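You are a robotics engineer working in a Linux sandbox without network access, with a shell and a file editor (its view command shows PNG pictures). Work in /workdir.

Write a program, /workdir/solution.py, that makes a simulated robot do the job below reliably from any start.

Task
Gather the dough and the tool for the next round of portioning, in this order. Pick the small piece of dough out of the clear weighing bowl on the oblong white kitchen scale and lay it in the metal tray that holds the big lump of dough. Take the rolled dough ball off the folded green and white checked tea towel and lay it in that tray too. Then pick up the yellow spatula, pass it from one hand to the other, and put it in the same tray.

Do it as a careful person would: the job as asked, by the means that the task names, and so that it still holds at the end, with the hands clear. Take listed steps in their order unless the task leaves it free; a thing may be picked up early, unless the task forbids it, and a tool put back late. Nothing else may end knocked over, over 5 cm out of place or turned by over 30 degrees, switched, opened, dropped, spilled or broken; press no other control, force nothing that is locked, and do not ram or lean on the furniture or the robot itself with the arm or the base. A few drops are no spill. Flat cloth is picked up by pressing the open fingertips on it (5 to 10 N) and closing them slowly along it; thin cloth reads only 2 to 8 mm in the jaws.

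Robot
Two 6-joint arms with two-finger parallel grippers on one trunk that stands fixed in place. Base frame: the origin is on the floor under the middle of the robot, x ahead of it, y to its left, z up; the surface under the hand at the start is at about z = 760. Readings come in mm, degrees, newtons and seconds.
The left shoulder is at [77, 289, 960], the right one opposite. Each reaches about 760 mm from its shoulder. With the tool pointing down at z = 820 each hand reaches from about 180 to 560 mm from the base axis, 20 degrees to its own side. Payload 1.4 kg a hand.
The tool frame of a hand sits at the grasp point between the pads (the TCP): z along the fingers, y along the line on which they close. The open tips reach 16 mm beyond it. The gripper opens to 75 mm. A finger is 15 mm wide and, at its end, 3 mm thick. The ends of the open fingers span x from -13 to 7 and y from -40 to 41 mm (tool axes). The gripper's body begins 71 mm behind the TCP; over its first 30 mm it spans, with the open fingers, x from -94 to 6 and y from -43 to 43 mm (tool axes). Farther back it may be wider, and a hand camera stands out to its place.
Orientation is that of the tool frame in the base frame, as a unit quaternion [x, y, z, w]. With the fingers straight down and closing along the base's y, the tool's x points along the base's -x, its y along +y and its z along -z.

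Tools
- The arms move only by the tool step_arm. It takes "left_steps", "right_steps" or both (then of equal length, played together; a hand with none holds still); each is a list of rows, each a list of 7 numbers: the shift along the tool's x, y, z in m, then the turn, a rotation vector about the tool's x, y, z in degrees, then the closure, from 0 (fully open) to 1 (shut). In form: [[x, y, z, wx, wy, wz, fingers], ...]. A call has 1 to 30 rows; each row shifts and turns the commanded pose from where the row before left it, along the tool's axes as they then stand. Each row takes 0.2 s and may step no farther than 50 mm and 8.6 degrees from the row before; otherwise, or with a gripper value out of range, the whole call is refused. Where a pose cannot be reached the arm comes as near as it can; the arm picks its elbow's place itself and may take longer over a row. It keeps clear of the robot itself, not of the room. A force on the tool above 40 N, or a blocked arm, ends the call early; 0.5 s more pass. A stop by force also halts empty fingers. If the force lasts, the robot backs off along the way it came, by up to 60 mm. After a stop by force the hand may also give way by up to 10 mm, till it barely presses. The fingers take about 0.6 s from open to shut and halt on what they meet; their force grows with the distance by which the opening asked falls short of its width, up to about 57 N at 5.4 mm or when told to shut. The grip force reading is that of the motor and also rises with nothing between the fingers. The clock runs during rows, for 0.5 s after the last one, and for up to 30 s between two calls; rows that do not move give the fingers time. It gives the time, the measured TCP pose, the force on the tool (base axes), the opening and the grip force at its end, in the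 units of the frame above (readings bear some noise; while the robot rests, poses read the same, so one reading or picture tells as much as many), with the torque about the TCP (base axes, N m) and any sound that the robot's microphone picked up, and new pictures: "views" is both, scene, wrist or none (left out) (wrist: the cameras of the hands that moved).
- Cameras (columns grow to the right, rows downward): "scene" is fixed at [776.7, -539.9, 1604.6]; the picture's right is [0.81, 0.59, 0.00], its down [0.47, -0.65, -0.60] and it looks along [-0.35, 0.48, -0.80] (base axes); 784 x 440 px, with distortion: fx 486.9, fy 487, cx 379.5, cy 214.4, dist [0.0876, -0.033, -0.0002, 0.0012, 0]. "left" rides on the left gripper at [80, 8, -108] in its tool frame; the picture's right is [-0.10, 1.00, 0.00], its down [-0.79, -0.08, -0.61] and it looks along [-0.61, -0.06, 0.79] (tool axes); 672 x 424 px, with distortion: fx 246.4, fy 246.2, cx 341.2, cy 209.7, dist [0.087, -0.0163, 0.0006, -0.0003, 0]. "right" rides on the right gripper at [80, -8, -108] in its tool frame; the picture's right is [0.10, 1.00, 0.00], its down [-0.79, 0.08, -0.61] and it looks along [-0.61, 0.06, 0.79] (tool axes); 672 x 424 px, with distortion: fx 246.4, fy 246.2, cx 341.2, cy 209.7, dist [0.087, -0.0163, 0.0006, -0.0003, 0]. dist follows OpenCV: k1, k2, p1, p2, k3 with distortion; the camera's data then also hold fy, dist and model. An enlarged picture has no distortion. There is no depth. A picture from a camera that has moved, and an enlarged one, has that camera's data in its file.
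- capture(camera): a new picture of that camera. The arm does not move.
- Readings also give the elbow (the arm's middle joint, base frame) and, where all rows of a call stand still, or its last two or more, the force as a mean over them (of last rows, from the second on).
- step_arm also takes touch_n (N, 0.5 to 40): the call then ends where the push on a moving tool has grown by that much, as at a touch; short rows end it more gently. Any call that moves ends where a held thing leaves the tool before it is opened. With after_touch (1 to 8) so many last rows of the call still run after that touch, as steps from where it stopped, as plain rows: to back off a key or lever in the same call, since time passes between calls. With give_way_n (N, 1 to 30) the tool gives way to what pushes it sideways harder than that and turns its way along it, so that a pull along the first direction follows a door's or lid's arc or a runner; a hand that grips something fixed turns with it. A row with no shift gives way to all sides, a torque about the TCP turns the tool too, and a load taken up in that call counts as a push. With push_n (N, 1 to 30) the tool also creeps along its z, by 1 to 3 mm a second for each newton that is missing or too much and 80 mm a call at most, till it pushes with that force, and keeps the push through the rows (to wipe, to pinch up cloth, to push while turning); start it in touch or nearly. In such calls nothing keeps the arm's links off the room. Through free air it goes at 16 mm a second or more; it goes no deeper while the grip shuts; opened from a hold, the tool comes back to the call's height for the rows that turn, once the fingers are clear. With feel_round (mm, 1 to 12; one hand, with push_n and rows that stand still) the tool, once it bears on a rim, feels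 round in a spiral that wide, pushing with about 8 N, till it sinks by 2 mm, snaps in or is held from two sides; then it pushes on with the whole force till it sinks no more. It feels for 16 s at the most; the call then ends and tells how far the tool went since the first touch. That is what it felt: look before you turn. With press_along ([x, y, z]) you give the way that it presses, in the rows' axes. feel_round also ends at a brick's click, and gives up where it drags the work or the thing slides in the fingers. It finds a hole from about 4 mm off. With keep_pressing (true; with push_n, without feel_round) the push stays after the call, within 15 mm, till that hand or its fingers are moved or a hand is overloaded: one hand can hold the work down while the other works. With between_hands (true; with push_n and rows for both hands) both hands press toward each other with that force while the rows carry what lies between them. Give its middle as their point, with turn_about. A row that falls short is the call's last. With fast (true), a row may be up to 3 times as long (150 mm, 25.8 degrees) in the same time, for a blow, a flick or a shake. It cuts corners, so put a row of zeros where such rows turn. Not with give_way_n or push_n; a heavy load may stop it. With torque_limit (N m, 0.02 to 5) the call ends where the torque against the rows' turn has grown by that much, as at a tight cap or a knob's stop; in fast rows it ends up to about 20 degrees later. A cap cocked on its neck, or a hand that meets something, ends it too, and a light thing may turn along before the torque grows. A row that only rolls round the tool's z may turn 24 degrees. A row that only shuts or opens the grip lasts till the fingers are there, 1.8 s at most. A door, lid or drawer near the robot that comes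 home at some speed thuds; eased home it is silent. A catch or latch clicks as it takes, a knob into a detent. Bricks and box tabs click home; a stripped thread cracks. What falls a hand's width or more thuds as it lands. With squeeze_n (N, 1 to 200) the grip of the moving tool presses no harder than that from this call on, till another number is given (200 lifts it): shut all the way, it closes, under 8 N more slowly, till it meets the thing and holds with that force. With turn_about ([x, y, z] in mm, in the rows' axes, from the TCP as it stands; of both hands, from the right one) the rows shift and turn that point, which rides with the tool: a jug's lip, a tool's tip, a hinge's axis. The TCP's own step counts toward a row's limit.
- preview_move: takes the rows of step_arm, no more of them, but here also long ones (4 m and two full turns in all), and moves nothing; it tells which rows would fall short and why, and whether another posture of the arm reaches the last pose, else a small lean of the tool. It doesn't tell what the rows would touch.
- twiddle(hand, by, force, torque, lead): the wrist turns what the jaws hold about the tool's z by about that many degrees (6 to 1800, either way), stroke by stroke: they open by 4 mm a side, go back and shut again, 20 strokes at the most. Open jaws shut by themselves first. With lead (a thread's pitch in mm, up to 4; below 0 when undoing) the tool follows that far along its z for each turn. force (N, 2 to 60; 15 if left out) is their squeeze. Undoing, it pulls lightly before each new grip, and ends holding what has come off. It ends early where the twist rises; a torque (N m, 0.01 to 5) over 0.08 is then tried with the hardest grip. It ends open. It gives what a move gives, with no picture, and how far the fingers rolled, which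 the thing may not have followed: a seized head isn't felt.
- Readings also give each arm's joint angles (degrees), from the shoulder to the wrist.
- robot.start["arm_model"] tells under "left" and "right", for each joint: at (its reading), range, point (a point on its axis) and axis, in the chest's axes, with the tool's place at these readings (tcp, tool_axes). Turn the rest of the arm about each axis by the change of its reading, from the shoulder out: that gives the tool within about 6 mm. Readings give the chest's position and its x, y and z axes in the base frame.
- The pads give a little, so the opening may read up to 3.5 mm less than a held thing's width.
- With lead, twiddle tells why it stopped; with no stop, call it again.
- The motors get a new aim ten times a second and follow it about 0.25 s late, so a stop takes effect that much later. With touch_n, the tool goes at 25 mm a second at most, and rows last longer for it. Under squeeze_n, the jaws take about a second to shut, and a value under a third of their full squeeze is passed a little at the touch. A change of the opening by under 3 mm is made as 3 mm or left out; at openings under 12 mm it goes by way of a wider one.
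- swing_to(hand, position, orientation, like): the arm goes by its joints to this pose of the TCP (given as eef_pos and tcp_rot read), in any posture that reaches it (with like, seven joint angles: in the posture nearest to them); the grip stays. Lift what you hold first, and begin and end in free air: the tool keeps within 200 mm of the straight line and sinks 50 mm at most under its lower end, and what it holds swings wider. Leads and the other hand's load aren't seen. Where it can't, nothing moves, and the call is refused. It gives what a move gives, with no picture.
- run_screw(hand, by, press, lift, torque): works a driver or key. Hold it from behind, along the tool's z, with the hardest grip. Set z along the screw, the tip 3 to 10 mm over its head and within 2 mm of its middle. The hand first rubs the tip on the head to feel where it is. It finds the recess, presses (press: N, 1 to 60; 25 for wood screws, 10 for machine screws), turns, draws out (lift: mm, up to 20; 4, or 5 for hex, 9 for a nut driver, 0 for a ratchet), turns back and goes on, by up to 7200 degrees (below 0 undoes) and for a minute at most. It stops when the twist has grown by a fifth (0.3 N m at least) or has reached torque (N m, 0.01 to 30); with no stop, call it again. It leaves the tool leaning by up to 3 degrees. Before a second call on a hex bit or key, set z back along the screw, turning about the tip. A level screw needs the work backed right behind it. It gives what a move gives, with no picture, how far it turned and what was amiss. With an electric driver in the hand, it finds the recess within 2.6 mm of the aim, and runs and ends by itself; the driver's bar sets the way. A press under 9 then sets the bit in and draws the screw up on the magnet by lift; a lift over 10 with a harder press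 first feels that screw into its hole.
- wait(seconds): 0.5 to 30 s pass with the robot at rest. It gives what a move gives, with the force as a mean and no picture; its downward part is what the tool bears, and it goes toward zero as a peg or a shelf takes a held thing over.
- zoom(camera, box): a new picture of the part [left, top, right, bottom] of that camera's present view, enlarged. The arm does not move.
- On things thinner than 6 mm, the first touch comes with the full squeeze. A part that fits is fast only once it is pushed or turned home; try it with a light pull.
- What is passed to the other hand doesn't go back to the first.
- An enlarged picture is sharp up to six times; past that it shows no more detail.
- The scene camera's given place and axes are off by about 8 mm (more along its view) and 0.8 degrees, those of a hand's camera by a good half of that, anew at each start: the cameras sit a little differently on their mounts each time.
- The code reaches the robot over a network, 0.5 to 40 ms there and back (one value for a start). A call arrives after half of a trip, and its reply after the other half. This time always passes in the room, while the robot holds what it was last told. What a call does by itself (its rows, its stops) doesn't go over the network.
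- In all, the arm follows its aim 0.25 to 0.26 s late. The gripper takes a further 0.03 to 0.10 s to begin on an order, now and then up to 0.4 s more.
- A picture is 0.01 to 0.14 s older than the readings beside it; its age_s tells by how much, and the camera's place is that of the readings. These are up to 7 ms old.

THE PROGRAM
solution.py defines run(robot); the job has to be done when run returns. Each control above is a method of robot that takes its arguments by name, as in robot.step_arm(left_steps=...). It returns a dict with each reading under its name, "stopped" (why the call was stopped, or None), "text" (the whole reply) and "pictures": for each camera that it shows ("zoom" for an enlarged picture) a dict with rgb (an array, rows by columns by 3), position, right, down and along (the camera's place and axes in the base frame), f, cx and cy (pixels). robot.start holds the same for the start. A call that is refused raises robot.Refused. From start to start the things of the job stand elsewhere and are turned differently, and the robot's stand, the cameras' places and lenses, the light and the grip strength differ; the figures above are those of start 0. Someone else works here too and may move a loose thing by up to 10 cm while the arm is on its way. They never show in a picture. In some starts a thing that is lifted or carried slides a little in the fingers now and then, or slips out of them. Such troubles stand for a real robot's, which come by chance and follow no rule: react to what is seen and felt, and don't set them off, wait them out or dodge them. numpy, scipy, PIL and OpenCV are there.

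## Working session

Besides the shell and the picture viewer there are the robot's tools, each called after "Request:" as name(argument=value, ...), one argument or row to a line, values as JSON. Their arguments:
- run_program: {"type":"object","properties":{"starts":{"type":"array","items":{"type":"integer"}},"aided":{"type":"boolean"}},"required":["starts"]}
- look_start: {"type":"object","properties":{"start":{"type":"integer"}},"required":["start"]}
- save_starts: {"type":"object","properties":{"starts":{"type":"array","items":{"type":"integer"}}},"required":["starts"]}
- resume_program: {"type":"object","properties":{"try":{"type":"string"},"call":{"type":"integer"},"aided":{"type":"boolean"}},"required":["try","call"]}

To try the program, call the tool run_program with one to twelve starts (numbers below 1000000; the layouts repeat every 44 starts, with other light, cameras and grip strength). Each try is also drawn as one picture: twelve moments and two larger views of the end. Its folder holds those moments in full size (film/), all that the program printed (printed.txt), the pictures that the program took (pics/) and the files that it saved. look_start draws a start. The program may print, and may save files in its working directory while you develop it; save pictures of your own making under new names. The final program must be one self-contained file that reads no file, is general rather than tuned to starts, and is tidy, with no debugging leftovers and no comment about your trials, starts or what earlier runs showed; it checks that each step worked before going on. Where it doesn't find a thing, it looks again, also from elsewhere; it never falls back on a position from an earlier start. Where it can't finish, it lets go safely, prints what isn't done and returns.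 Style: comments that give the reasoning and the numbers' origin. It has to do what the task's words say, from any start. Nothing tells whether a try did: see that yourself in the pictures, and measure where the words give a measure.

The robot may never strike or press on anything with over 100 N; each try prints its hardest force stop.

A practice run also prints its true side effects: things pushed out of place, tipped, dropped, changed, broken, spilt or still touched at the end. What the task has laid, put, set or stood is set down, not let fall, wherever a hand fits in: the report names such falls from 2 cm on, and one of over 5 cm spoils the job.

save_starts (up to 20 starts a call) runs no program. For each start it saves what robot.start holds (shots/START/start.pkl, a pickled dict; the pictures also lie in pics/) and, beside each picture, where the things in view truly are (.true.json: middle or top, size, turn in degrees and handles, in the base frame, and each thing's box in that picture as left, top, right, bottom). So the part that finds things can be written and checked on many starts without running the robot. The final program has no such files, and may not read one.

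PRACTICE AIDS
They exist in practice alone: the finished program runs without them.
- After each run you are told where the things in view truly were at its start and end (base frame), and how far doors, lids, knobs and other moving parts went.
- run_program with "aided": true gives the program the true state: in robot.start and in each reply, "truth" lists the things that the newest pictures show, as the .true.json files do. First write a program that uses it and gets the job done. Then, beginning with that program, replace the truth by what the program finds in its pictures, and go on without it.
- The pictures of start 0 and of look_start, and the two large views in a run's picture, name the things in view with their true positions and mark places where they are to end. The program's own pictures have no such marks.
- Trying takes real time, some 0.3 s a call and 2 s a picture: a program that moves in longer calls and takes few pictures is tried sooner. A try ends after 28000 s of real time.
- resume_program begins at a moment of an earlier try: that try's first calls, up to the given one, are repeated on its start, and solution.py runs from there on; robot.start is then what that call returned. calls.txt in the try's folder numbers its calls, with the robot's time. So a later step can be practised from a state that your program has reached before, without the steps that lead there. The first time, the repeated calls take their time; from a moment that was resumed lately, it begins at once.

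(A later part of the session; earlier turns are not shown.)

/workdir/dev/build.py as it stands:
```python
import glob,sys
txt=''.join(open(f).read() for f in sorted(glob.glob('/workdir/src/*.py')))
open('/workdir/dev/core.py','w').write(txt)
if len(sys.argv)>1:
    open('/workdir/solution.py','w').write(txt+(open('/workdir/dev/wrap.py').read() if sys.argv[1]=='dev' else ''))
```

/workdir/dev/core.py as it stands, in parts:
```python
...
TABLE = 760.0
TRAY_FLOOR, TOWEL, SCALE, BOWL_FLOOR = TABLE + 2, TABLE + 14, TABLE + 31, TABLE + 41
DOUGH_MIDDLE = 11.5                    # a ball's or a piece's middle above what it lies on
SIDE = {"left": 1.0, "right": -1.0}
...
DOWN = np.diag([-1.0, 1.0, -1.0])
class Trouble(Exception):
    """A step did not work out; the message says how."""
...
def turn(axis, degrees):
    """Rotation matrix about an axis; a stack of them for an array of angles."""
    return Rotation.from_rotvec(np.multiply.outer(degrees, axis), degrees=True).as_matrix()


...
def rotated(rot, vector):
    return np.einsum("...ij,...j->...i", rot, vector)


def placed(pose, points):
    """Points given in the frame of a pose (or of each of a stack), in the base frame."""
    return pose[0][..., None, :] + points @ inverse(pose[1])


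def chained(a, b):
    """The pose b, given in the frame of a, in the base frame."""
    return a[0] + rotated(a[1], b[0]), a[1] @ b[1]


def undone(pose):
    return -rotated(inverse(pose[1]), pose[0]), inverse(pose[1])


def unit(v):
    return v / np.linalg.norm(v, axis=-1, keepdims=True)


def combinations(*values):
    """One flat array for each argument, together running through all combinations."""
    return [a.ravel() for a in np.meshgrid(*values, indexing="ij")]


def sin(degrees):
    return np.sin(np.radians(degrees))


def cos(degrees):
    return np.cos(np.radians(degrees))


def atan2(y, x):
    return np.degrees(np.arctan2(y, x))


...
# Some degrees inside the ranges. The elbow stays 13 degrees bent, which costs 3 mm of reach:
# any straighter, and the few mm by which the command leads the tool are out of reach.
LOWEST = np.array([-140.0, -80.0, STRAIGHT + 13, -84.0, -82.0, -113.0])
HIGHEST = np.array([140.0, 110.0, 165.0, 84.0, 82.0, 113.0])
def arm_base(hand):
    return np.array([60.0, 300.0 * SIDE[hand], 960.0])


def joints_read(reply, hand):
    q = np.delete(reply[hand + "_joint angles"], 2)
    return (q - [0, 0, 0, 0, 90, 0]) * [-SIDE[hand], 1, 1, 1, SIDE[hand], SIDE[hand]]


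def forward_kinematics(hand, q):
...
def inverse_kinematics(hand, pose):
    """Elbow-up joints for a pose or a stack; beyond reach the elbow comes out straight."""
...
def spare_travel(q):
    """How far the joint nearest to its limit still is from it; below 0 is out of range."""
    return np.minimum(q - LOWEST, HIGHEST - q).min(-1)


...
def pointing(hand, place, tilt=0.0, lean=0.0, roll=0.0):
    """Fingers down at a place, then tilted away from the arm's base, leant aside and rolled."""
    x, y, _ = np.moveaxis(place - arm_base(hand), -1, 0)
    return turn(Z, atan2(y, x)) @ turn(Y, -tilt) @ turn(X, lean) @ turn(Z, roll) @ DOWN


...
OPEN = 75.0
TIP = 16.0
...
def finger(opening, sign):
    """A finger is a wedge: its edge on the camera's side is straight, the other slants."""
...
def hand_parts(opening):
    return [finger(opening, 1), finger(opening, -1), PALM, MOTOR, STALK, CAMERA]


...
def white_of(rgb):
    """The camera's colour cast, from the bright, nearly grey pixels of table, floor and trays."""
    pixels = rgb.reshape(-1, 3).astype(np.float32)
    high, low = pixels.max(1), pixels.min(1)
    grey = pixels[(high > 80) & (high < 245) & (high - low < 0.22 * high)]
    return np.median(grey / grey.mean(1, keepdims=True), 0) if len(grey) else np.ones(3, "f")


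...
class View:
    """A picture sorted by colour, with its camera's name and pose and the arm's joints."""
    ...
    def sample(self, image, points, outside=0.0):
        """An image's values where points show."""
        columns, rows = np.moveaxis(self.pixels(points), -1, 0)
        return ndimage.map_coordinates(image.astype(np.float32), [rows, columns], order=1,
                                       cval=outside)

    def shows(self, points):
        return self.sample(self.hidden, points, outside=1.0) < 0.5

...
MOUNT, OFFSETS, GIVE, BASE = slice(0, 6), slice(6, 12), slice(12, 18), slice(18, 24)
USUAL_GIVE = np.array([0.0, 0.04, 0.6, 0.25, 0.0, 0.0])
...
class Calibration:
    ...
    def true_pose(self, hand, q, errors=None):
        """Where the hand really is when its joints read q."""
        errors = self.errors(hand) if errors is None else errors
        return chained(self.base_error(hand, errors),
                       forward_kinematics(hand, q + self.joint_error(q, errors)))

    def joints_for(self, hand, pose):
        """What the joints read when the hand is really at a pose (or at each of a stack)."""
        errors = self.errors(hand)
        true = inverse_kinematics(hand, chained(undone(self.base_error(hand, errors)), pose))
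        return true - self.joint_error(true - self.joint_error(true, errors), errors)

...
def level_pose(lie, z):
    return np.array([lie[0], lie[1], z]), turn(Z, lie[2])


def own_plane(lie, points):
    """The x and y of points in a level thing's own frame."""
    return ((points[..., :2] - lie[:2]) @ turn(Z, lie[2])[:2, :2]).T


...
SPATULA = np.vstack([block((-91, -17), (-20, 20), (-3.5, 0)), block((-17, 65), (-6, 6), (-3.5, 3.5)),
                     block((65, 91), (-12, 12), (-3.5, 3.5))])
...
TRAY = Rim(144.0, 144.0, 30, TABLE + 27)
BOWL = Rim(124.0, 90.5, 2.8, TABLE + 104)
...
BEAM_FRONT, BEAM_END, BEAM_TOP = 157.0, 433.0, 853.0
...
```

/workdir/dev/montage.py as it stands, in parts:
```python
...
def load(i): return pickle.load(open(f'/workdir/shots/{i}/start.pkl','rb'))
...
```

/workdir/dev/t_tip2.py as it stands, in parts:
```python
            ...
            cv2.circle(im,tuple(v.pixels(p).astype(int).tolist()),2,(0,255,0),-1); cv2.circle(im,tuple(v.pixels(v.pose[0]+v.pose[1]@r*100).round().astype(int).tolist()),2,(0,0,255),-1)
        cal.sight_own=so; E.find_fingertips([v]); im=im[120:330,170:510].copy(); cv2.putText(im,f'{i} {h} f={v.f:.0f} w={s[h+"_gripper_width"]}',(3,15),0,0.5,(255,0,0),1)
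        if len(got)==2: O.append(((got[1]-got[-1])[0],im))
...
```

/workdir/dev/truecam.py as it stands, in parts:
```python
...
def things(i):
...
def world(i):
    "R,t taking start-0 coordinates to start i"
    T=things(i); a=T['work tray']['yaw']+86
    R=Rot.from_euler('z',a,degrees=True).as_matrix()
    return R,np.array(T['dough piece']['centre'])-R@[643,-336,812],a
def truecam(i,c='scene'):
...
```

```bash
cd /workdir; cat > src/f_move.py <<'E'

# ---------------------------------------------------------------- moving

class Dropped(Trouble):
    """What a hand held has left it."""


def between(hand, start, end, t):
    """The joints at the shares t of the way between two postures.

    The TCP goes round the arm's base, out and up at even rates, so it never sags on the way.
    """
    ends = forward_kinematics(hand, np.array([start, end]))[0] - arm_base(hand)
    polar = np.column_stack([atan2(ends[:, 1], ends[:, 0]), np.hypot(*ends.T[:2]), ends[:, 2]])
    azimuth, out, up = (polar[0] + np.outer(t, polar[1] - polar[0])).T
    places = arm_base(hand) + np.column_stack([out * cos(azimuth), out * sin(azimuth), up])
    rots = forward_kinematics(hand, start + np.outer(t, end - start))[1]
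    return inverse_kinematics(hand, (places, rots)).clip(LOWEST - 3, HIGHEST + 3)


class Arm:
    """One arm, moved by true poses."""

    def __init__(self, robot, calibration, hand):
        self.robot, self.calibration, self.hand = robot, calibration, hand
        self.joints, self.opening = joints_read(robot.start, hand), OPEN
        self.closure = 0.0
        self.load = None               # points of what it holds, in the tool frame

    @property
    def pose(self):
        return self.calibration.true_pose(self.hand, self.joints)

    def spare(self, pose):
        return spare_travel(self.calibration.joints_for(self.hand, pose))

    def shifted(self, pose, shift):
        """The pose shifted, and tilted away from the arm's base as far as the reach requires."""
        x, y, _ = pose[0] - arm_base(self.hand)
        rots = turn(unit(np.array([y, -x, 0])), np.arange(0.0, 30)) @ pose[1]
        spare = self.spare((pose[0] + shift, rots))
        return pose[0] + shift, rots[np.minimum(spare, 0).argmax()]

    def play(self, steps, **options):
        """Play steps, then a still row, so that the arm has settled when it is read or looks."""
        rows = [[*map(float, step), self.closure] for step in (*steps, np.zeros(6))]
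        for first in range(0, len(rows), 30):
            reply = self.robot.step_arm(**{self.hand + "_steps": rows[first:first + 30]}, **options)
            self.joints = joints_read(reply, self.hand)
            self.opening = reply[self.hand + "_gripper_width"]
            if self.load is not None and (self.opening < 4 or reply["stopped"]):
                self.check_load()
            if reply["stopped"]:
                raise Trouble(f"the {self.hand} arm was stopped: {reply['stopped']}")
            if any("out of reach" in key for key in reply):
                return False
        return True

    def check_load(self):
        """Give the fingers a second to show whether they close on nothing."""
        self.opening = self.robot.wait(seconds=1.0)[self.hand + "_gripper_width"]
        if self.opening < 4:
            self.load = None
            raise Dropped(f"it slipped out of the {self.hand} hand")

    def go(self, pose, pace=40.0):
        """Ease to a pose at up to pace mm a row.

        The steps are reckoned from where the arm is read, not from its last command. That carries
        the lead which the soft joints need over to the new pose.
        """
        end = self.calibration.joints_for(self.hand, pose)

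        def steps(count):
            t = np.linspace(0, 1, count + 1)
            places, rots = forward_kinematics(
                self.hand, between(self.hand, self.joints, end, t * t * (3 - 2 * t)))
            places[0], rots[0] = forward_kinematics(self.hand, self.joints)
            shifts, turns = chained(undone((places[:-1], rots[:-1])), (places[1:], rots[1:]))
            return np.hstack([shifts / 1000, Rotation.from_matrix(turns).as_rotvec(degrees=True)])

        for _ in range(3):             # a row that falls short ends the call: go on from there
            plan = next(plan for plan in map(steps, itertools.count(2))
                        if np.linalg.norm(plan[:, :3], axis=1).max() < pace / 1000
                        and np.linalg.norm(plan[:, 3:], axis=1).max() < min(8, 2 + pace / 6))
            if self.play(plan):
                return
        if self.miss(pose) > 10:
            raise Trouble(f"the {self.hand} arm can't reach {pose[0].round()}")

    def miss(self, pose):
        return np.linalg.norm(self.pose[0] - pose[0])

    def settle(self, pose, within=2.0):
        """Creep to a pose. Friction lets the arm stop some mm off, so try up to three times."""
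        for _ in range(3):
            self.go(pose, pace=8)
            if not within < self.miss(pose) < 10:
                break
        if self.miss(pose) > 7:
            raise Trouble(f"the {self.hand} hand is held up {self.miss(pose):.0f} mm short")

    def open(self, opening=OPEN):
        self.load, self.closure = None, float(1 - min(opening, OPEN) / OPEN)
        self.play(np.zeros((2, 6)))

    def close(self, squeeze):
        """Shut the fingers and return the width on which they stop."""
        self.closure = 1.0
        for _ in range(5):             # a gentle squeeze closes slowly
            before = self.opening
            self.play(np.zeros((2, 6)), squeeze_n=squeeze)
            if abs(self.opening - before) < 1:
                break
        return self.opening


# ---------------------------------------------------------------- keeping clear

HAND = np.vstack(hand_parts(0.0))
SPREAD = np.zeros_like(HAND)           # how each point moves for a mm of opening
SPREAD[:2 * len(finger(0, 1)), 1] = np.repeat([0.5, -0.5], len(finger(0, 1)))
# The room that each point needs: the tips come close to the surface, while 2 degrees of doubt
# and the rims' own few mm make it a centimetre for the body.
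NEEDS = np.interp(np.linalg.norm(HAND - TIP * Z, axis=1), [8, 30, 70], [1.0, 5.0, 11.0])


class Tray:
    """A tray's lie, and where there is dough in it (on a grid that moves with the tray)."""
    CELLS = np.column_stack(combinations(*[np.arange(-128.0, 129, 2)] * 2, [0.0]))

    def __init__(self, lie, views):
        self.lie, self.filled = lie, np.zeros(len(self.CELLS), bool)
        self.take_stock(views)

    def cells(self):
        return placed(level_pose(self.lie, TRAY_FLOOR + DOUGH_MIDDLE), self.CELLS)

    def take_stock(self, views):
        """Dough hides the floor behind it, so it counts where most views agree on it."""
        shown = np.array([view.shows(self.cells()) for view in views])
        dough = np.array([view.sample(view.dough, self.cells()) for view in views]) * shown
        self.filled = np.where(shown.any(0), dough.sum(0) > 0.6 * shown.sum(0), self.filled)

    def holds(self, points):
        return TRAY.share(*own_plane(self.lie, points)) < 0.97


class Room:
    """A map of how high things stand. The hands come from above, so nothing else is needed."""
    CORNER, CELL, SHAPE = np.array([-100.0, -900.0]), 2.0, (560, 900)
    REACHES = (0, 2, 4, 6, 10, 14, 18)         # the distances at which gap() feels sideways

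    def __init__(self):
        self.trays, self.bowl, self.checks = [], None, np.zeros((0, 3))
        self.redraw()

    def index(self, points):
        x, y = np.moveaxis(np.rint((points[..., :2] - self.CORNER) / self.CELL).astype(int), -1, 0)
        return x.clip(0, self.SHAPE[0] - 1) * self.SHAPE[1] + y.clip(0, self.SHAPE[1] - 1)

    def widened(self, heights, reach):
        disc = cv2.getStructuringElement(cv2.MORPH_ELLIPSE, (2 * int(reach / self.CELL) + 1,) * 2)
        return cv2.dilate(heights.reshape(self.SHAPE), disc).ravel()

    def redraw(self):
        grid = self.CORNER + self.CELL * np.column_stack(combinations(*map(np.arange, self.SHAPE)))
        heights = np.full(len(grid), TABLE, np.float32)

        def stand(where, level):
            np.maximum(heights, np.where(where, level, 0), out=heights)

        def near(points, reach):
            marked = np.zeros(len(grid), np.uint8)
            marked[self.index(points)] = 1
            return self.widened(marked, reach) > 0

        stand((grid[:, 0] < BEAM_FRONT + 4) & (abs(grid[:, 1]) < BEAM_END + 4), BEAM_TOP)
        stand(near(self.checks, 30), TOWEL)
        for tray in self.trays:
            share = TRAY.share(*own_plane(tray.lie, grid))
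            stand(share < 1.04, np.where(share < 0.89, TRAY_FLOOR, TRAY.level))
            stand(near(tray.cells()[tray.filled], 4), TRAY_FLOOR + 40)
        if self.bowl is not None:
            # The bowl's floor is flat to 0.55 of the rim and curves up from there. The scale
            # under it reaches up to 145 mm from its middle.
            share = BOWL.share(*own_plane(self.bowl, grid))
            wall = ((share - 0.55) / 0.45).clip(0, 1) ** 2.5 * (BOWL.level - BOWL_FLOOR)
            stand(share < 1.05, BOWL_FLOOR + wall)
            stand(np.linalg.norm(grid - self.bowl[:2], axis=1) < 145, SCALE)
        self.heights = [self.widened(heights, reach) for reach in self.REACHES]
        self.spaces = self.CELL * ndimage.distance_transform_edt(
            heights.reshape(self.SHAPE) <= TRAY_FLOOR).ravel()

    def level(self, points):
        return self.heights[0][self.index(points)]

    def space(self, points):
        """How far the bare table or tray floor extends round points."""
        return self.spaces[self.index(points)]

    def gap(self, points):
        """The points' distance from the things; below 0, how deep they are in them."""
        index, z = self.index(points), points[..., 2].astype(np.float32)
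        gap = z - self.heights[0][index]
        for reach, heights in zip(self.REACHES[1:], self.heights[1:]):
            gap = np.minimum(gap, np.hypot(np.float32(reach), (z - heights[index]).clip(0)))
        return gap

    def crowding(self, poses, opening):
        """By how much the hand at each pose lacks the room that it needs."""
        points = HAND + np.multiply.outer(opening, SPREAD)
        return (NEEDS - self.gap(placed(poses, points))).max(-1).clip(0)


def cheapest(costs, surcharge):
    """The index and value of the least cost + surcharge(indices); the latter is slow and >= 0."""
    order = np.argsort(costs)[:np.isfinite(costs).sum()]
    best = (None, np.inf)
    for first in range(0, len(order), 200):
        batch = order[first:first + 200]
        if costs[batch[0]] >= best[1]:
            break
        totals = costs[batch] + surcharge(batch)
        if totals.min() < best[1]:
            best = (batch[totals.argmin()], totals.min())
    return best


def picked(poses, index):
    return poses[0][index], poses[1][index]


def strain(arm, poses):
    """A cost for poses: none in mid range, some near a joint's limit, endless beyond."""
    spare = arm.spare(poses)
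    return np.where(spare < 0, np.inf, (1 - spare / 15).clip(0) * 1.5)


def steepness(axes):
    """By how many degrees axes are off the level."""
    return np.degrees(np.arcsin(abs(axes[..., 2]).clip(0, 1)))


def travel(arm, room, goal):
    """Go to a pose: up as far as needed, across, and down. A load is carried low and slowly."""
    points = np.vstack([HAND + arm.opening * SPREAD] + [arm.load] * (arm.load is not None))
    start, ways = arm.pose, []
    for level in np.arange(min(start[0][2], goal[0][2]), TABLE + 290, 15):
        ends = [arm.shifted(pose, max(level - pose[0][2], 0) * Z) for pose in (start, goal)]
        joints = between(arm.hand, *(arm.calibration.joints_for(arm.hand, end) for end in ends),
                         np.linspace(0, 1, 40))
        gap = room.gap(placed(arm.calibration.true_pose(arm.hand, joints), points)).min()
        ways.append((gap, ends))
        if gap >= 18:
            break
    up, over = max(ways, key=lambda way: way[0], default=(0, (start, goal)))[1]
    pace = 45 if arm.load is None else 30
    if up[0][2] > start[0][2] + 1:
        arm.go(up, pace / 2)
    arm.go(over, pace)
    if over[0][2] > goal[0][2] + 1:
        arm.go(goal, pace / 2)

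E
cat > src/g_plan.py <<'E'

# ---------------------------------------------------------------- planning grips and places
# Costs are in mm of missing room, or what is judged to be as bad as that.

PAD = np.array([-1.0, 0.0, 9.0])       # where dough sits best: its middle 7 mm in from the tips
PAD_CORNER = np.array([4.0, 0.0, 13.5])        # and the farthest out that it still holds


def plan_dough_grip(arm, room, middle, long_axis):
    """The best pose and opening for taking a bit of dough, as (cost, pose, opening).

    Far out the fingers have to tilt to reach, and then the palm comes near the bowl's rim.
    """
    tilt, lean, roll, shallow = combinations(
        np.arange(-36, 67, 3), np.arange(-40, 41, 5), np.arange(-110, 111, 10), [0, 0.35, 0.7, 1])
    rots = pointing(arm.hand, middle, tilt, lean, roll)
    poses = middle - rotated(rots, PAD + np.outer(shallow, PAD_CORNER - PAD)), rots
    closing = rots[:, :, 1]
    # Lengthwise or askew, a piece needs more opening and may twist out. Leave 8 mm a side.
    extra = np.linalg.norm(long_axis) * (closing @ unit(long_axis + 1e-9)) ** 2
    opening = 43 + extra
    costs = (strain(arm, poses) + 0.02 * (90 - steepness(rots[:, :, 2])) + 0.004 * abs(roll)
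             + 0.08 * steepness(closing) + 0.15 * extra + 6 * shallow ** 2)
    costs[steepness(closing) > 30] = np.inf
    best, cost = cheapest(costs, lambda i: room.crowding(picked(poses, i), opening[i]))
    return (cost, None, None) if best is None else (cost, picked(poses, best), opening[best])


def plan_dough_place(arm, room, tray, held_at, keep_free):
    """The best pose for laying down dough, held at a point of the tool, as (cost, pose)."""
    spots = placed(level_pose(tray.lie, TRAY_FLOOR + DOUGH_MIDDLE + 3.5), np.column_stack(
        combinations(*[np.arange(-100.0, 101, 10)] * 2, [0.0])))
    space = room.space(spots)
    if keep_free is not None:
        space = np.minimum(space, np.linalg.norm(spots[:, None] - keep_free, axis=2).min(1))
    which, tilt, roll = combinations(np.flatnonzero(space > 16), np.arange(0, 61, 5),
                                     np.arange(-60, 61, 30))
    if not len(which):
        return np.inf, None
    rots = pointing(arm.hand, spots[which], tilt, 0.0, roll)
    poses = spots[which] - rots @ held_at, rots
    costs = (strain(arm, poses) + 0.03 * tilt + 0.1 * steepness(rots[:, :, 1])
             + 0.2 * (40 - space[which]).clip(0) + 0.003 * np.linalg.norm(
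                 poses[0] - arm.pose[0], axis=1))
    best, cost = cheapest(costs, lambda i: room.crowding(picked(poses, i), 43.0))
    return cost, None if best is None else picked(poses, best)


# The handle is free from -16 to 64. One hand takes it by the blade, which is about the centre
# of mass, the other by the ring. Both close on its sides, one from each face of the spatula.
BY_BLADE, BY_RING = 0.0, 48.0
HANDLE_OPENING = 36.0
TIP_MIDDLE = np.array([1.0, 0.0, TIP])
OVER = turn(X, 180.0)


def handle_grips(along, yaw, tilt, lean, depth):
    """Tool poses in the spatula's frame: from above, with the tips depth past the handle's middle."""
    rots = turn(X, lean) @ turn(Z, yaw) @ turn(Y, tilt) @ DOWN
    # A tip is 10 mm wide; tilted or leant, its lowest corner is what counts.
    rise = 5 * abs(sin(tilt)) + 9 * abs(sin(lean)) - depth
    return np.column_stack([along + 0 * rise, 0 * rise, rise]) - rots @ TIP_MIDDLE, rots


def plan_spatula_grip(arm, room, lying, along):
    """The best grip for taking the spatula up, as (cost, tool pose in the spatula's frame)."""
    yaw, tilt, lean = combinations([0, 180], np.arange(-40, 51, 5), np.arange(-15, 16, 5))
    grips = handle_grips(along, yaw, tilt, lean, 3.5)
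    poses = chained(lying, grips)
    costs = strain(arm, poses) + 0.05 * abs(tilt) + 0.4 * abs(lean)
    # The tips are meant to touch, so judge the room from a little higher.
    best, cost = cheapest(costs, lambda i: room.crowding(
        (poses[0][i] + 2 * Z, poses[1][i]), HANDLE_OPENING))
    return cost, None if best is None else picked(grips, best)


def plan_spatula_place(arm, room, tray, grips, grip_costs):
    """The best of some grips, and a place in the tray: (cost, grip, the spatula's pose)."""
    x, y, yaw = combinations(*[np.arange(-104.0, 105, 13)] * 2, np.arange(0, 360, 15))
    places = chained(level_pose(tray.lie, TRAY_FLOOR + 3.5),
                     (np.column_stack([x, y, 0 * x]), turn(Z, yaw)))
    outline = placed(places, SPATULA[SPATULA[:, 2] < -3])
    space = np.where(tray.holds(outline.reshape(-1, 3)).reshape(outline.shape[:2]),
                     room.space(outline), 0).min(1)
    which, grip = combinations(np.flatnonzero(space > 3), np.arange(len(grip_costs)))
    if not len(which):
        return np.inf, None, None
    # Held from below, it is laid face down. The tips stand out, and set the height.
    rots = np.where(grips[1][grip, 2:, 2:] > 0, places[1][which] @ OVER, places[1][which])
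    lying = places[0][which], rots
    tips = placed(chained(lying, picked(grips, grip)), np.array([[-4, 0, TIP], [6.5, 0, TIP]]))
    lying = lying[0] + np.outer((TRAY_FLOOR + 1 - tips[..., 2].min(1)).clip(0), Z), rots
    poses = chained(lying, picked(grips, grip))
    costs = strain(arm, poses) + grip_costs[grip] + 0.3 * (20 - space[which]).clip(0)
    best, cost = cheapest(costs, lambda i: room.crowding(picked(poses, i), 26.0))
    return (cost, None, None) if best is None else (cost, picked(grips, grip[best]),
                                                    picked(lying, best))


def taking_grips(along):
    """Grips from the spatula's underside, the tips 4 mm past the handle, and their costs."""
    yaw, tilt = combinations([0, 180], np.arange(-20, 41, 10))
    grips = chained((np.zeros(3), OVER), handle_grips(along, yaw, tilt, 0 * tilt, 7.5))
    # The camera sees 90 mm of the spatula on its own side of the fingers, 170 mm on the other.
    unseen = (along == BY_RING) & (grips[1][:, 0, 0] < 0)
    return grips, 0.04 * abs(tilt) + 1.0 * unseen


def plan_meeting(giver, taker, room, giving, taking):
    """Where the hands meet, face to face in front of the robot: (cost, the spatula's pose)."""
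    x, y, z, swing, dip, spin = combinations(
        [300, 350, 400], [-60, 0, 60], TABLE + np.array([110, 140, 170]), [-20, 0, 20],
        [-20, 0, 20], np.arange(0, 360, 30))
    rots = turn(Z, swing) @ turn(X, dip - 90 * SIDE[giver.hand]) @ turn(Z, spin)
    meetings = np.column_stack([x, y, z]), rots
    gives, takes = chained(meetings, giving), chained(meetings, taking)
    waits, leaves = chained(takes, BACK), chained(gives, BACK)
    costs = (strain(giver, gives) + strain(giver, leaves) + strain(taker, takes)
             + strain(taker, waits) + 0.02 * (z - TABLE) + 0.01 * (abs(swing) + abs(dip))
             + 0.005 * abs(y))

    def crowding(i):                   # with 25 mm to spare below, since the hands swing in
        spatula = room.gap(placed(picked(meetings, i), SPATULA) - 25 * Z).min(1)
        return (10 - spatula).clip(0) + sum(
            room.crowding((poses[0][i] - 25 * Z, poses[1][i]), OPEN)
            for poses in (gives, takes, waits, leaves))

    best, cost = cheapest(costs, crowding)
    return cost, None if best is None else picked(meetings, best)


BACK = (-60.0 * Z, np.eye(3))          # a step back along the fingers

E
python dev/build.py; cat > dev/t_plan.py <<'E'
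import sys; sys.path.insert(0,'/workdir/dev')
from core import *
import pickle,types,time
from truecam import things,truecam,world
np.set_printoptions(precision=0,suppress=True,linewidth=190)
def setup(i):
    s=pickle.load(open(f'/workdir/shots/{i}/start.pkl','rb')); T=things(i); R,t0,a=world(i); cal=Calibration(s); rob=types.SimpleNamespace(start=s)
    for h in SIDE: cal.state[cal.PARTS[h]][GIVE]=-USUAL_GIVE
    arms={h:Arm(rob,cal,h) for h in SIDE}; p=truecam(i); v=View('scene',None,p,white_of(p['rgb']))
    room=Room(); w=lambda x,y,yaw: np.r_[(R@[x,y,0]+t0)[:2],yaw+a]
    room.trays=[Tray(w(608,-81,4),[v]),Tray(w(566,226,3),[v])]; room.bowl=w(622,-379,36)
    room.checks=np.array([R@[355+x,-205+y,0]+t0 for x in range(-55,56,22) for y in range(-55,56,22)]); room.redraw()
    return s,T,R,t0,a,arms,room
def describe(h,pose):
    q=inverse_kinematics(h,pose); return np.r_[90-steepness(pose[1][:,2]),steepness(pose[1][:,1]),q[4:]]
if __name__=='__main__':
  for i in (list(map(int,sys.argv[1:])) or range(40)):
    s,T,R,t0,a,arms,room=setup(i); t=time.time(); o=[]
    for n,ax in (('dough piece',R@[cos(36),sin(36),0]*12),('dough ball',np.zeros(3))):
        c=np.array(T[n]['centre']); P=[(*plan_dough_grip(arms[h],room,c,ax),h) for h in SIDE]; cost,pose,op,h=min(P,key=lambda p:p[0])
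        held=(c-pose[0])@pose[1]; pc,pp=plan_dough_place(arms[h],room,room.trays[0],held,None)
        o+=[h[0],round(np.linalg.norm((c-arm_base(h))[:2])),'c%.1f'%cost,'crowd %.1f'%room.crowding(pose,op),describe(h,pose),'z%.0f'%held[2],'place %.1f'%pc,'|']
    print(i,*o,round(time.time()-t,1),flush=True)
E
python dev/t_plan.py
```

```text
0 r 584 c1.6 crowd 0.4 [31.  1. 21. 44.] z9 place 0.9 | r 328 c0.0 crowd 0.0 [ 0.  0. -0. -0.] z9 place 0.9 | 0.6
1 r 584 c1.6 crowd 0.4 [31.  1. 21. 44.] z9 place 0.9 | r 328 c0.0 crowd 0.0 [ 0.  0. -0. -0.] z9 place 0.9 | 0.6
2 r 584 c1.6 crowd 0.4 [31.  1. 21. 44.] z9 place 1.0 | r 328 c0.0 crowd 0.0 [ 0.  0. -0. -0.] z9 place 1.0 | 0.6
3 r 584 c1.6 crowd 0.4 [31.  1. 21. 44.] z9 place 0.8 | r 328 c0.0 crowd 0.0 [ 0.  0. -0. -0.] z9 place 0.8 | 0.6
4 r 634 c6.9 crowd 0.4 [ 37.  10. -10. -31.] z12 place 1.4 | r 377 c0.0 crowd 0.0 [ 0.  0. -0.  0.] z9 place 1.4 | 1.7
5 l 708 c33.3 crowd 25.8 [ 54.   5.  -6. -10.] z12 place 0.7 | l 483 c0.1 crowd 0.0 [ 3.  0.  0. -0.] z9 place 0.7 | 1.0
6 r 584 c1.6 crowd 0.4 [31.  1. 21. 44.] z9 place 0.9 | r 328 c0.0 crowd 0.0 [ 0.  0. -0. -0.] z9 place 0.9 | 0.6
7 r 702 c13.4 crowd 8.4 [ 55.  24. -16. -41.] z11 place 2.6 | r 499 c0.2 crowd 0.0 [ 9.  0. -0. -0.] z9 place 2.6 | 1.0
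8 r 589 c2.6 crowd 0.0 [28.  5. 16. 42.] z11 place 0.8 | r 321 c0.0 crowd 0.0 [ 0.  0. -0.  0.] z9 place 0.8 | 0.8
9 r 589 c2.6 crowd 0.0 [28.  5. 16. 42.] z11 place 1.0 | r 321 c0.0 crowd 0.0 [ 0.  0. -0.  0.] z9 place 1.0 | 1.1
10 r 633 c6.6 crowd 0.4 [ 37.  10. -10. -31.] z12 place 1.8 | r 389 c0.0 crowd 0.0 [ 0.  0. -0.  0.] z9 place 1.8 | 1.6
11 r 584 c1.6 crowd 0.4 [31.  1. 21. 44.] z9 place 0.9 | r 328 c0.0 crowd 0.0 [ 0.  0. -0. -0.] z9 place 0.9 | 0.7
12 r 584 c1.6 crowd 0.4 [31.  1. 21. 44.] z9 place 1.0 | r 328 c0.0 crowd 0.0 [ 0.  0. -0. -0.] z9 place 1.0 | 0.7
13 r 589 c2.6 crowd 0.0 [28.  5. 16. 42.] z11 place 0.9 | r 321 c0.0 crowd 0.0 [ 0.  0. -0.  0.] z9 place 0.9 | 0.9
14 r 633 c6.6 crowd 0.4 [ 37.  10. -10. -31.] z12 place 1.5 | r 389 c0.0 crowd 0.0 [ 0.  0. -0.  0.] z9 place 1.5 | 1.6
15 r 584 c1.6 crowd 0.4 [31.  1. 21. 44.] z9 place 0.9 | r 328 c0.0 crowd 0.0 [ 0.  0. -0. -0.] z9 place 0.9 | 0.7
16 r 469 c0.5 crowd 0.0 [ 8.  0.  5. 39.] z9 place 0.9 | r 186 c0.0 crowd 0.0 [ 0.  0. -0. -0.] z9 place 0.9 | 0.6
17 r 684 c11.6 crowd 4.4 [ 48.  19.  -4. -29.] z12 place 1.7 | r 426 c0.0 crowd 0.0 [ 0.  0. -0. -0.] z9 place 1.7 | 1.2
18 r 584 c1.6 crowd 0.4 [31.  1. 21. 44.] z9 place 0.8 | r 328 c0.0 crowd 0.0 [ 0.  0. -0. -0.] z9 place 0.8 | 0.6
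19 r 584 c1.6 crowd 0.4 [31.  1. 21. 44.] z9 place 1.0 | r 328 c0.0 crowd 0.0 [ 0.  0. -0. -0.] z9 place 1.0 | 0.6
20 r 584 c1.6 crowd 0.4 [31.  1. 21. 44.] z9 place 0.8 | r 328 c0.0 crowd 0.0 [ 0.  0. -0. -0.] z9 place 0.8 | 0.6
21 r 634 c6.9 crowd 0.4 [ 37.  10. -10. -31.] z12 place 1.5 | r 377 c0.0 crowd 0.0 [ 0.  0. -0.  0.] z9 place 1.5 | 1.6
22 r 589 c2.6 crowd 0.0 [28.  5. 16. 42.] z11 place 0.9 | r 321 c0.0 crowd 0.0 [ 0.  0. -0.  0.] z9 place 0.9 | 0.8
23 r 589 c2.6 crowd 0.0 [28.  5. 16. 42.] z11 place 1.0 | r 321 c0.0 crowd 0.0 [ 0.  0. -0.  0.] z9 place 1.0 | 0.8
24 r 584 c1.6 crowd 0.4 [31.  1. 21. 44.] z9 place 0.8 | r 328 c0.0 crowd 0.0 [ 0.  0. -0. -0.] z9 place 0.8 | 0.6
25 l 677 c21.3 crowd 14.8 [48.  7.  1. -9.] z12 place 0.7 | l 467 c0.0 crowd 0.0 [ 0.  0. -0.  0.] z9 place 0.7 | 1.3
26 r 584 c1.6 crowd 0.4 [31.  1. 21. 44.] z9 place 0.8 | r 328 c0.0 crowd 0.0 [ 0.  0. -0. -0.] z9 place 0.8 | 0.6
27 r 584 c1.6 crowd 0.4 [31.  1. 21. 44.] z9 place 1.0 | r 328 c0.0 crowd 0.0 [ 0.  0. -0. -0.] z9 place 1.0 | 0.6
28 r 599 c3.1 crowd 0.0 [30.  5.  0. -9.] z11 place 0.9 | r 321 c0.0 crowd 0.0 [ 0.  0. -0. -0.] z9 place 0.9 | 0.8
29 r 589 c2.6 crowd 0.0 [28.  5. 16. 42.] z11 place 1.0 | r 321 c0.0 crowd 0.0 [ 0.  0. -0.  0.] z9 place 1.0 | 1.0
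30 r 584 c1.6 crowd 0.4 [31.  1. 21. 44.] z9 place 0.8 | r 328 c0.0 crowd 0.0 [ 0.  0. -0. -0.] z9 place 0.8 | 0.6
31 r 584 c1.6 crowd 0.4 [31.  1. 21. 44.] z9 place 0.9 | r 328 c0.0 crowd 0.0 [ 0.  0. -0. -0.] z9 place 0.9 | 0.6
32 l 708 c33.3 crowd 25.8 [ 54.   5.  -6. -10.] z12 place 0.8 | l 483 c0.1 crowd 0.0 [ 3.  0.  0. -0.] z9 place 0.8 | 0.9
33 r 584 c1.6 crowd 0.4 [31.  1. 21. 44.] z9 place 1.0 | r 328 c0.0 crowd 0.0 [ 0.  0. -0. -0.] z9 place 1.0 | 0.6
34 r 453 c0.4 crowd 0.0 [ 8.  0.  5. 39.] z9 place 0.7 | r 176 c0.1 crowd 0.0 [ 0.  0. -0. 24.] z9 place 0.7 | 0.6
35 r 639 c6.5 crowd 3.0 [39. 10.  6. -8.] z11 place 1.4 | r 371 c0.0 crowd 0.0 [ 0.  0. -0. -0.] z9 place 1.4 | 1.5
36 r 589 c2.6 crowd 0.0 [28.  5. 16. 42.] z11 place 0.8 | r 321 c0.0 crowd 0.0 [ 0.  0. -0.  0.] z9 place 0.8 | 0.8
37 r 584 c1.6 crowd 0.4 [31.  1. 21. 44.] z9 place 0.8 | r 328 c0.0 crowd 0.0 [ 0.  0. -0. -0.] z9 place 0.8 | 0.6
38 r 584 c1.6 crowd 0.4 [31.  1. 21. 44.] z9 place 0.9 | r 328 c0.0 crowd 0.0 [ 0.  0. -0. -0.] z9 place 0.9 | 0.6
39 r 453 c0.4 crowd 0.0 [ 8.  0.  5. 39.] z9 place 0.7 | r 176 c0.1 crowd 0.0 [ 0.  0. -0. 24.] z9 place 0.7 | 0.6
```

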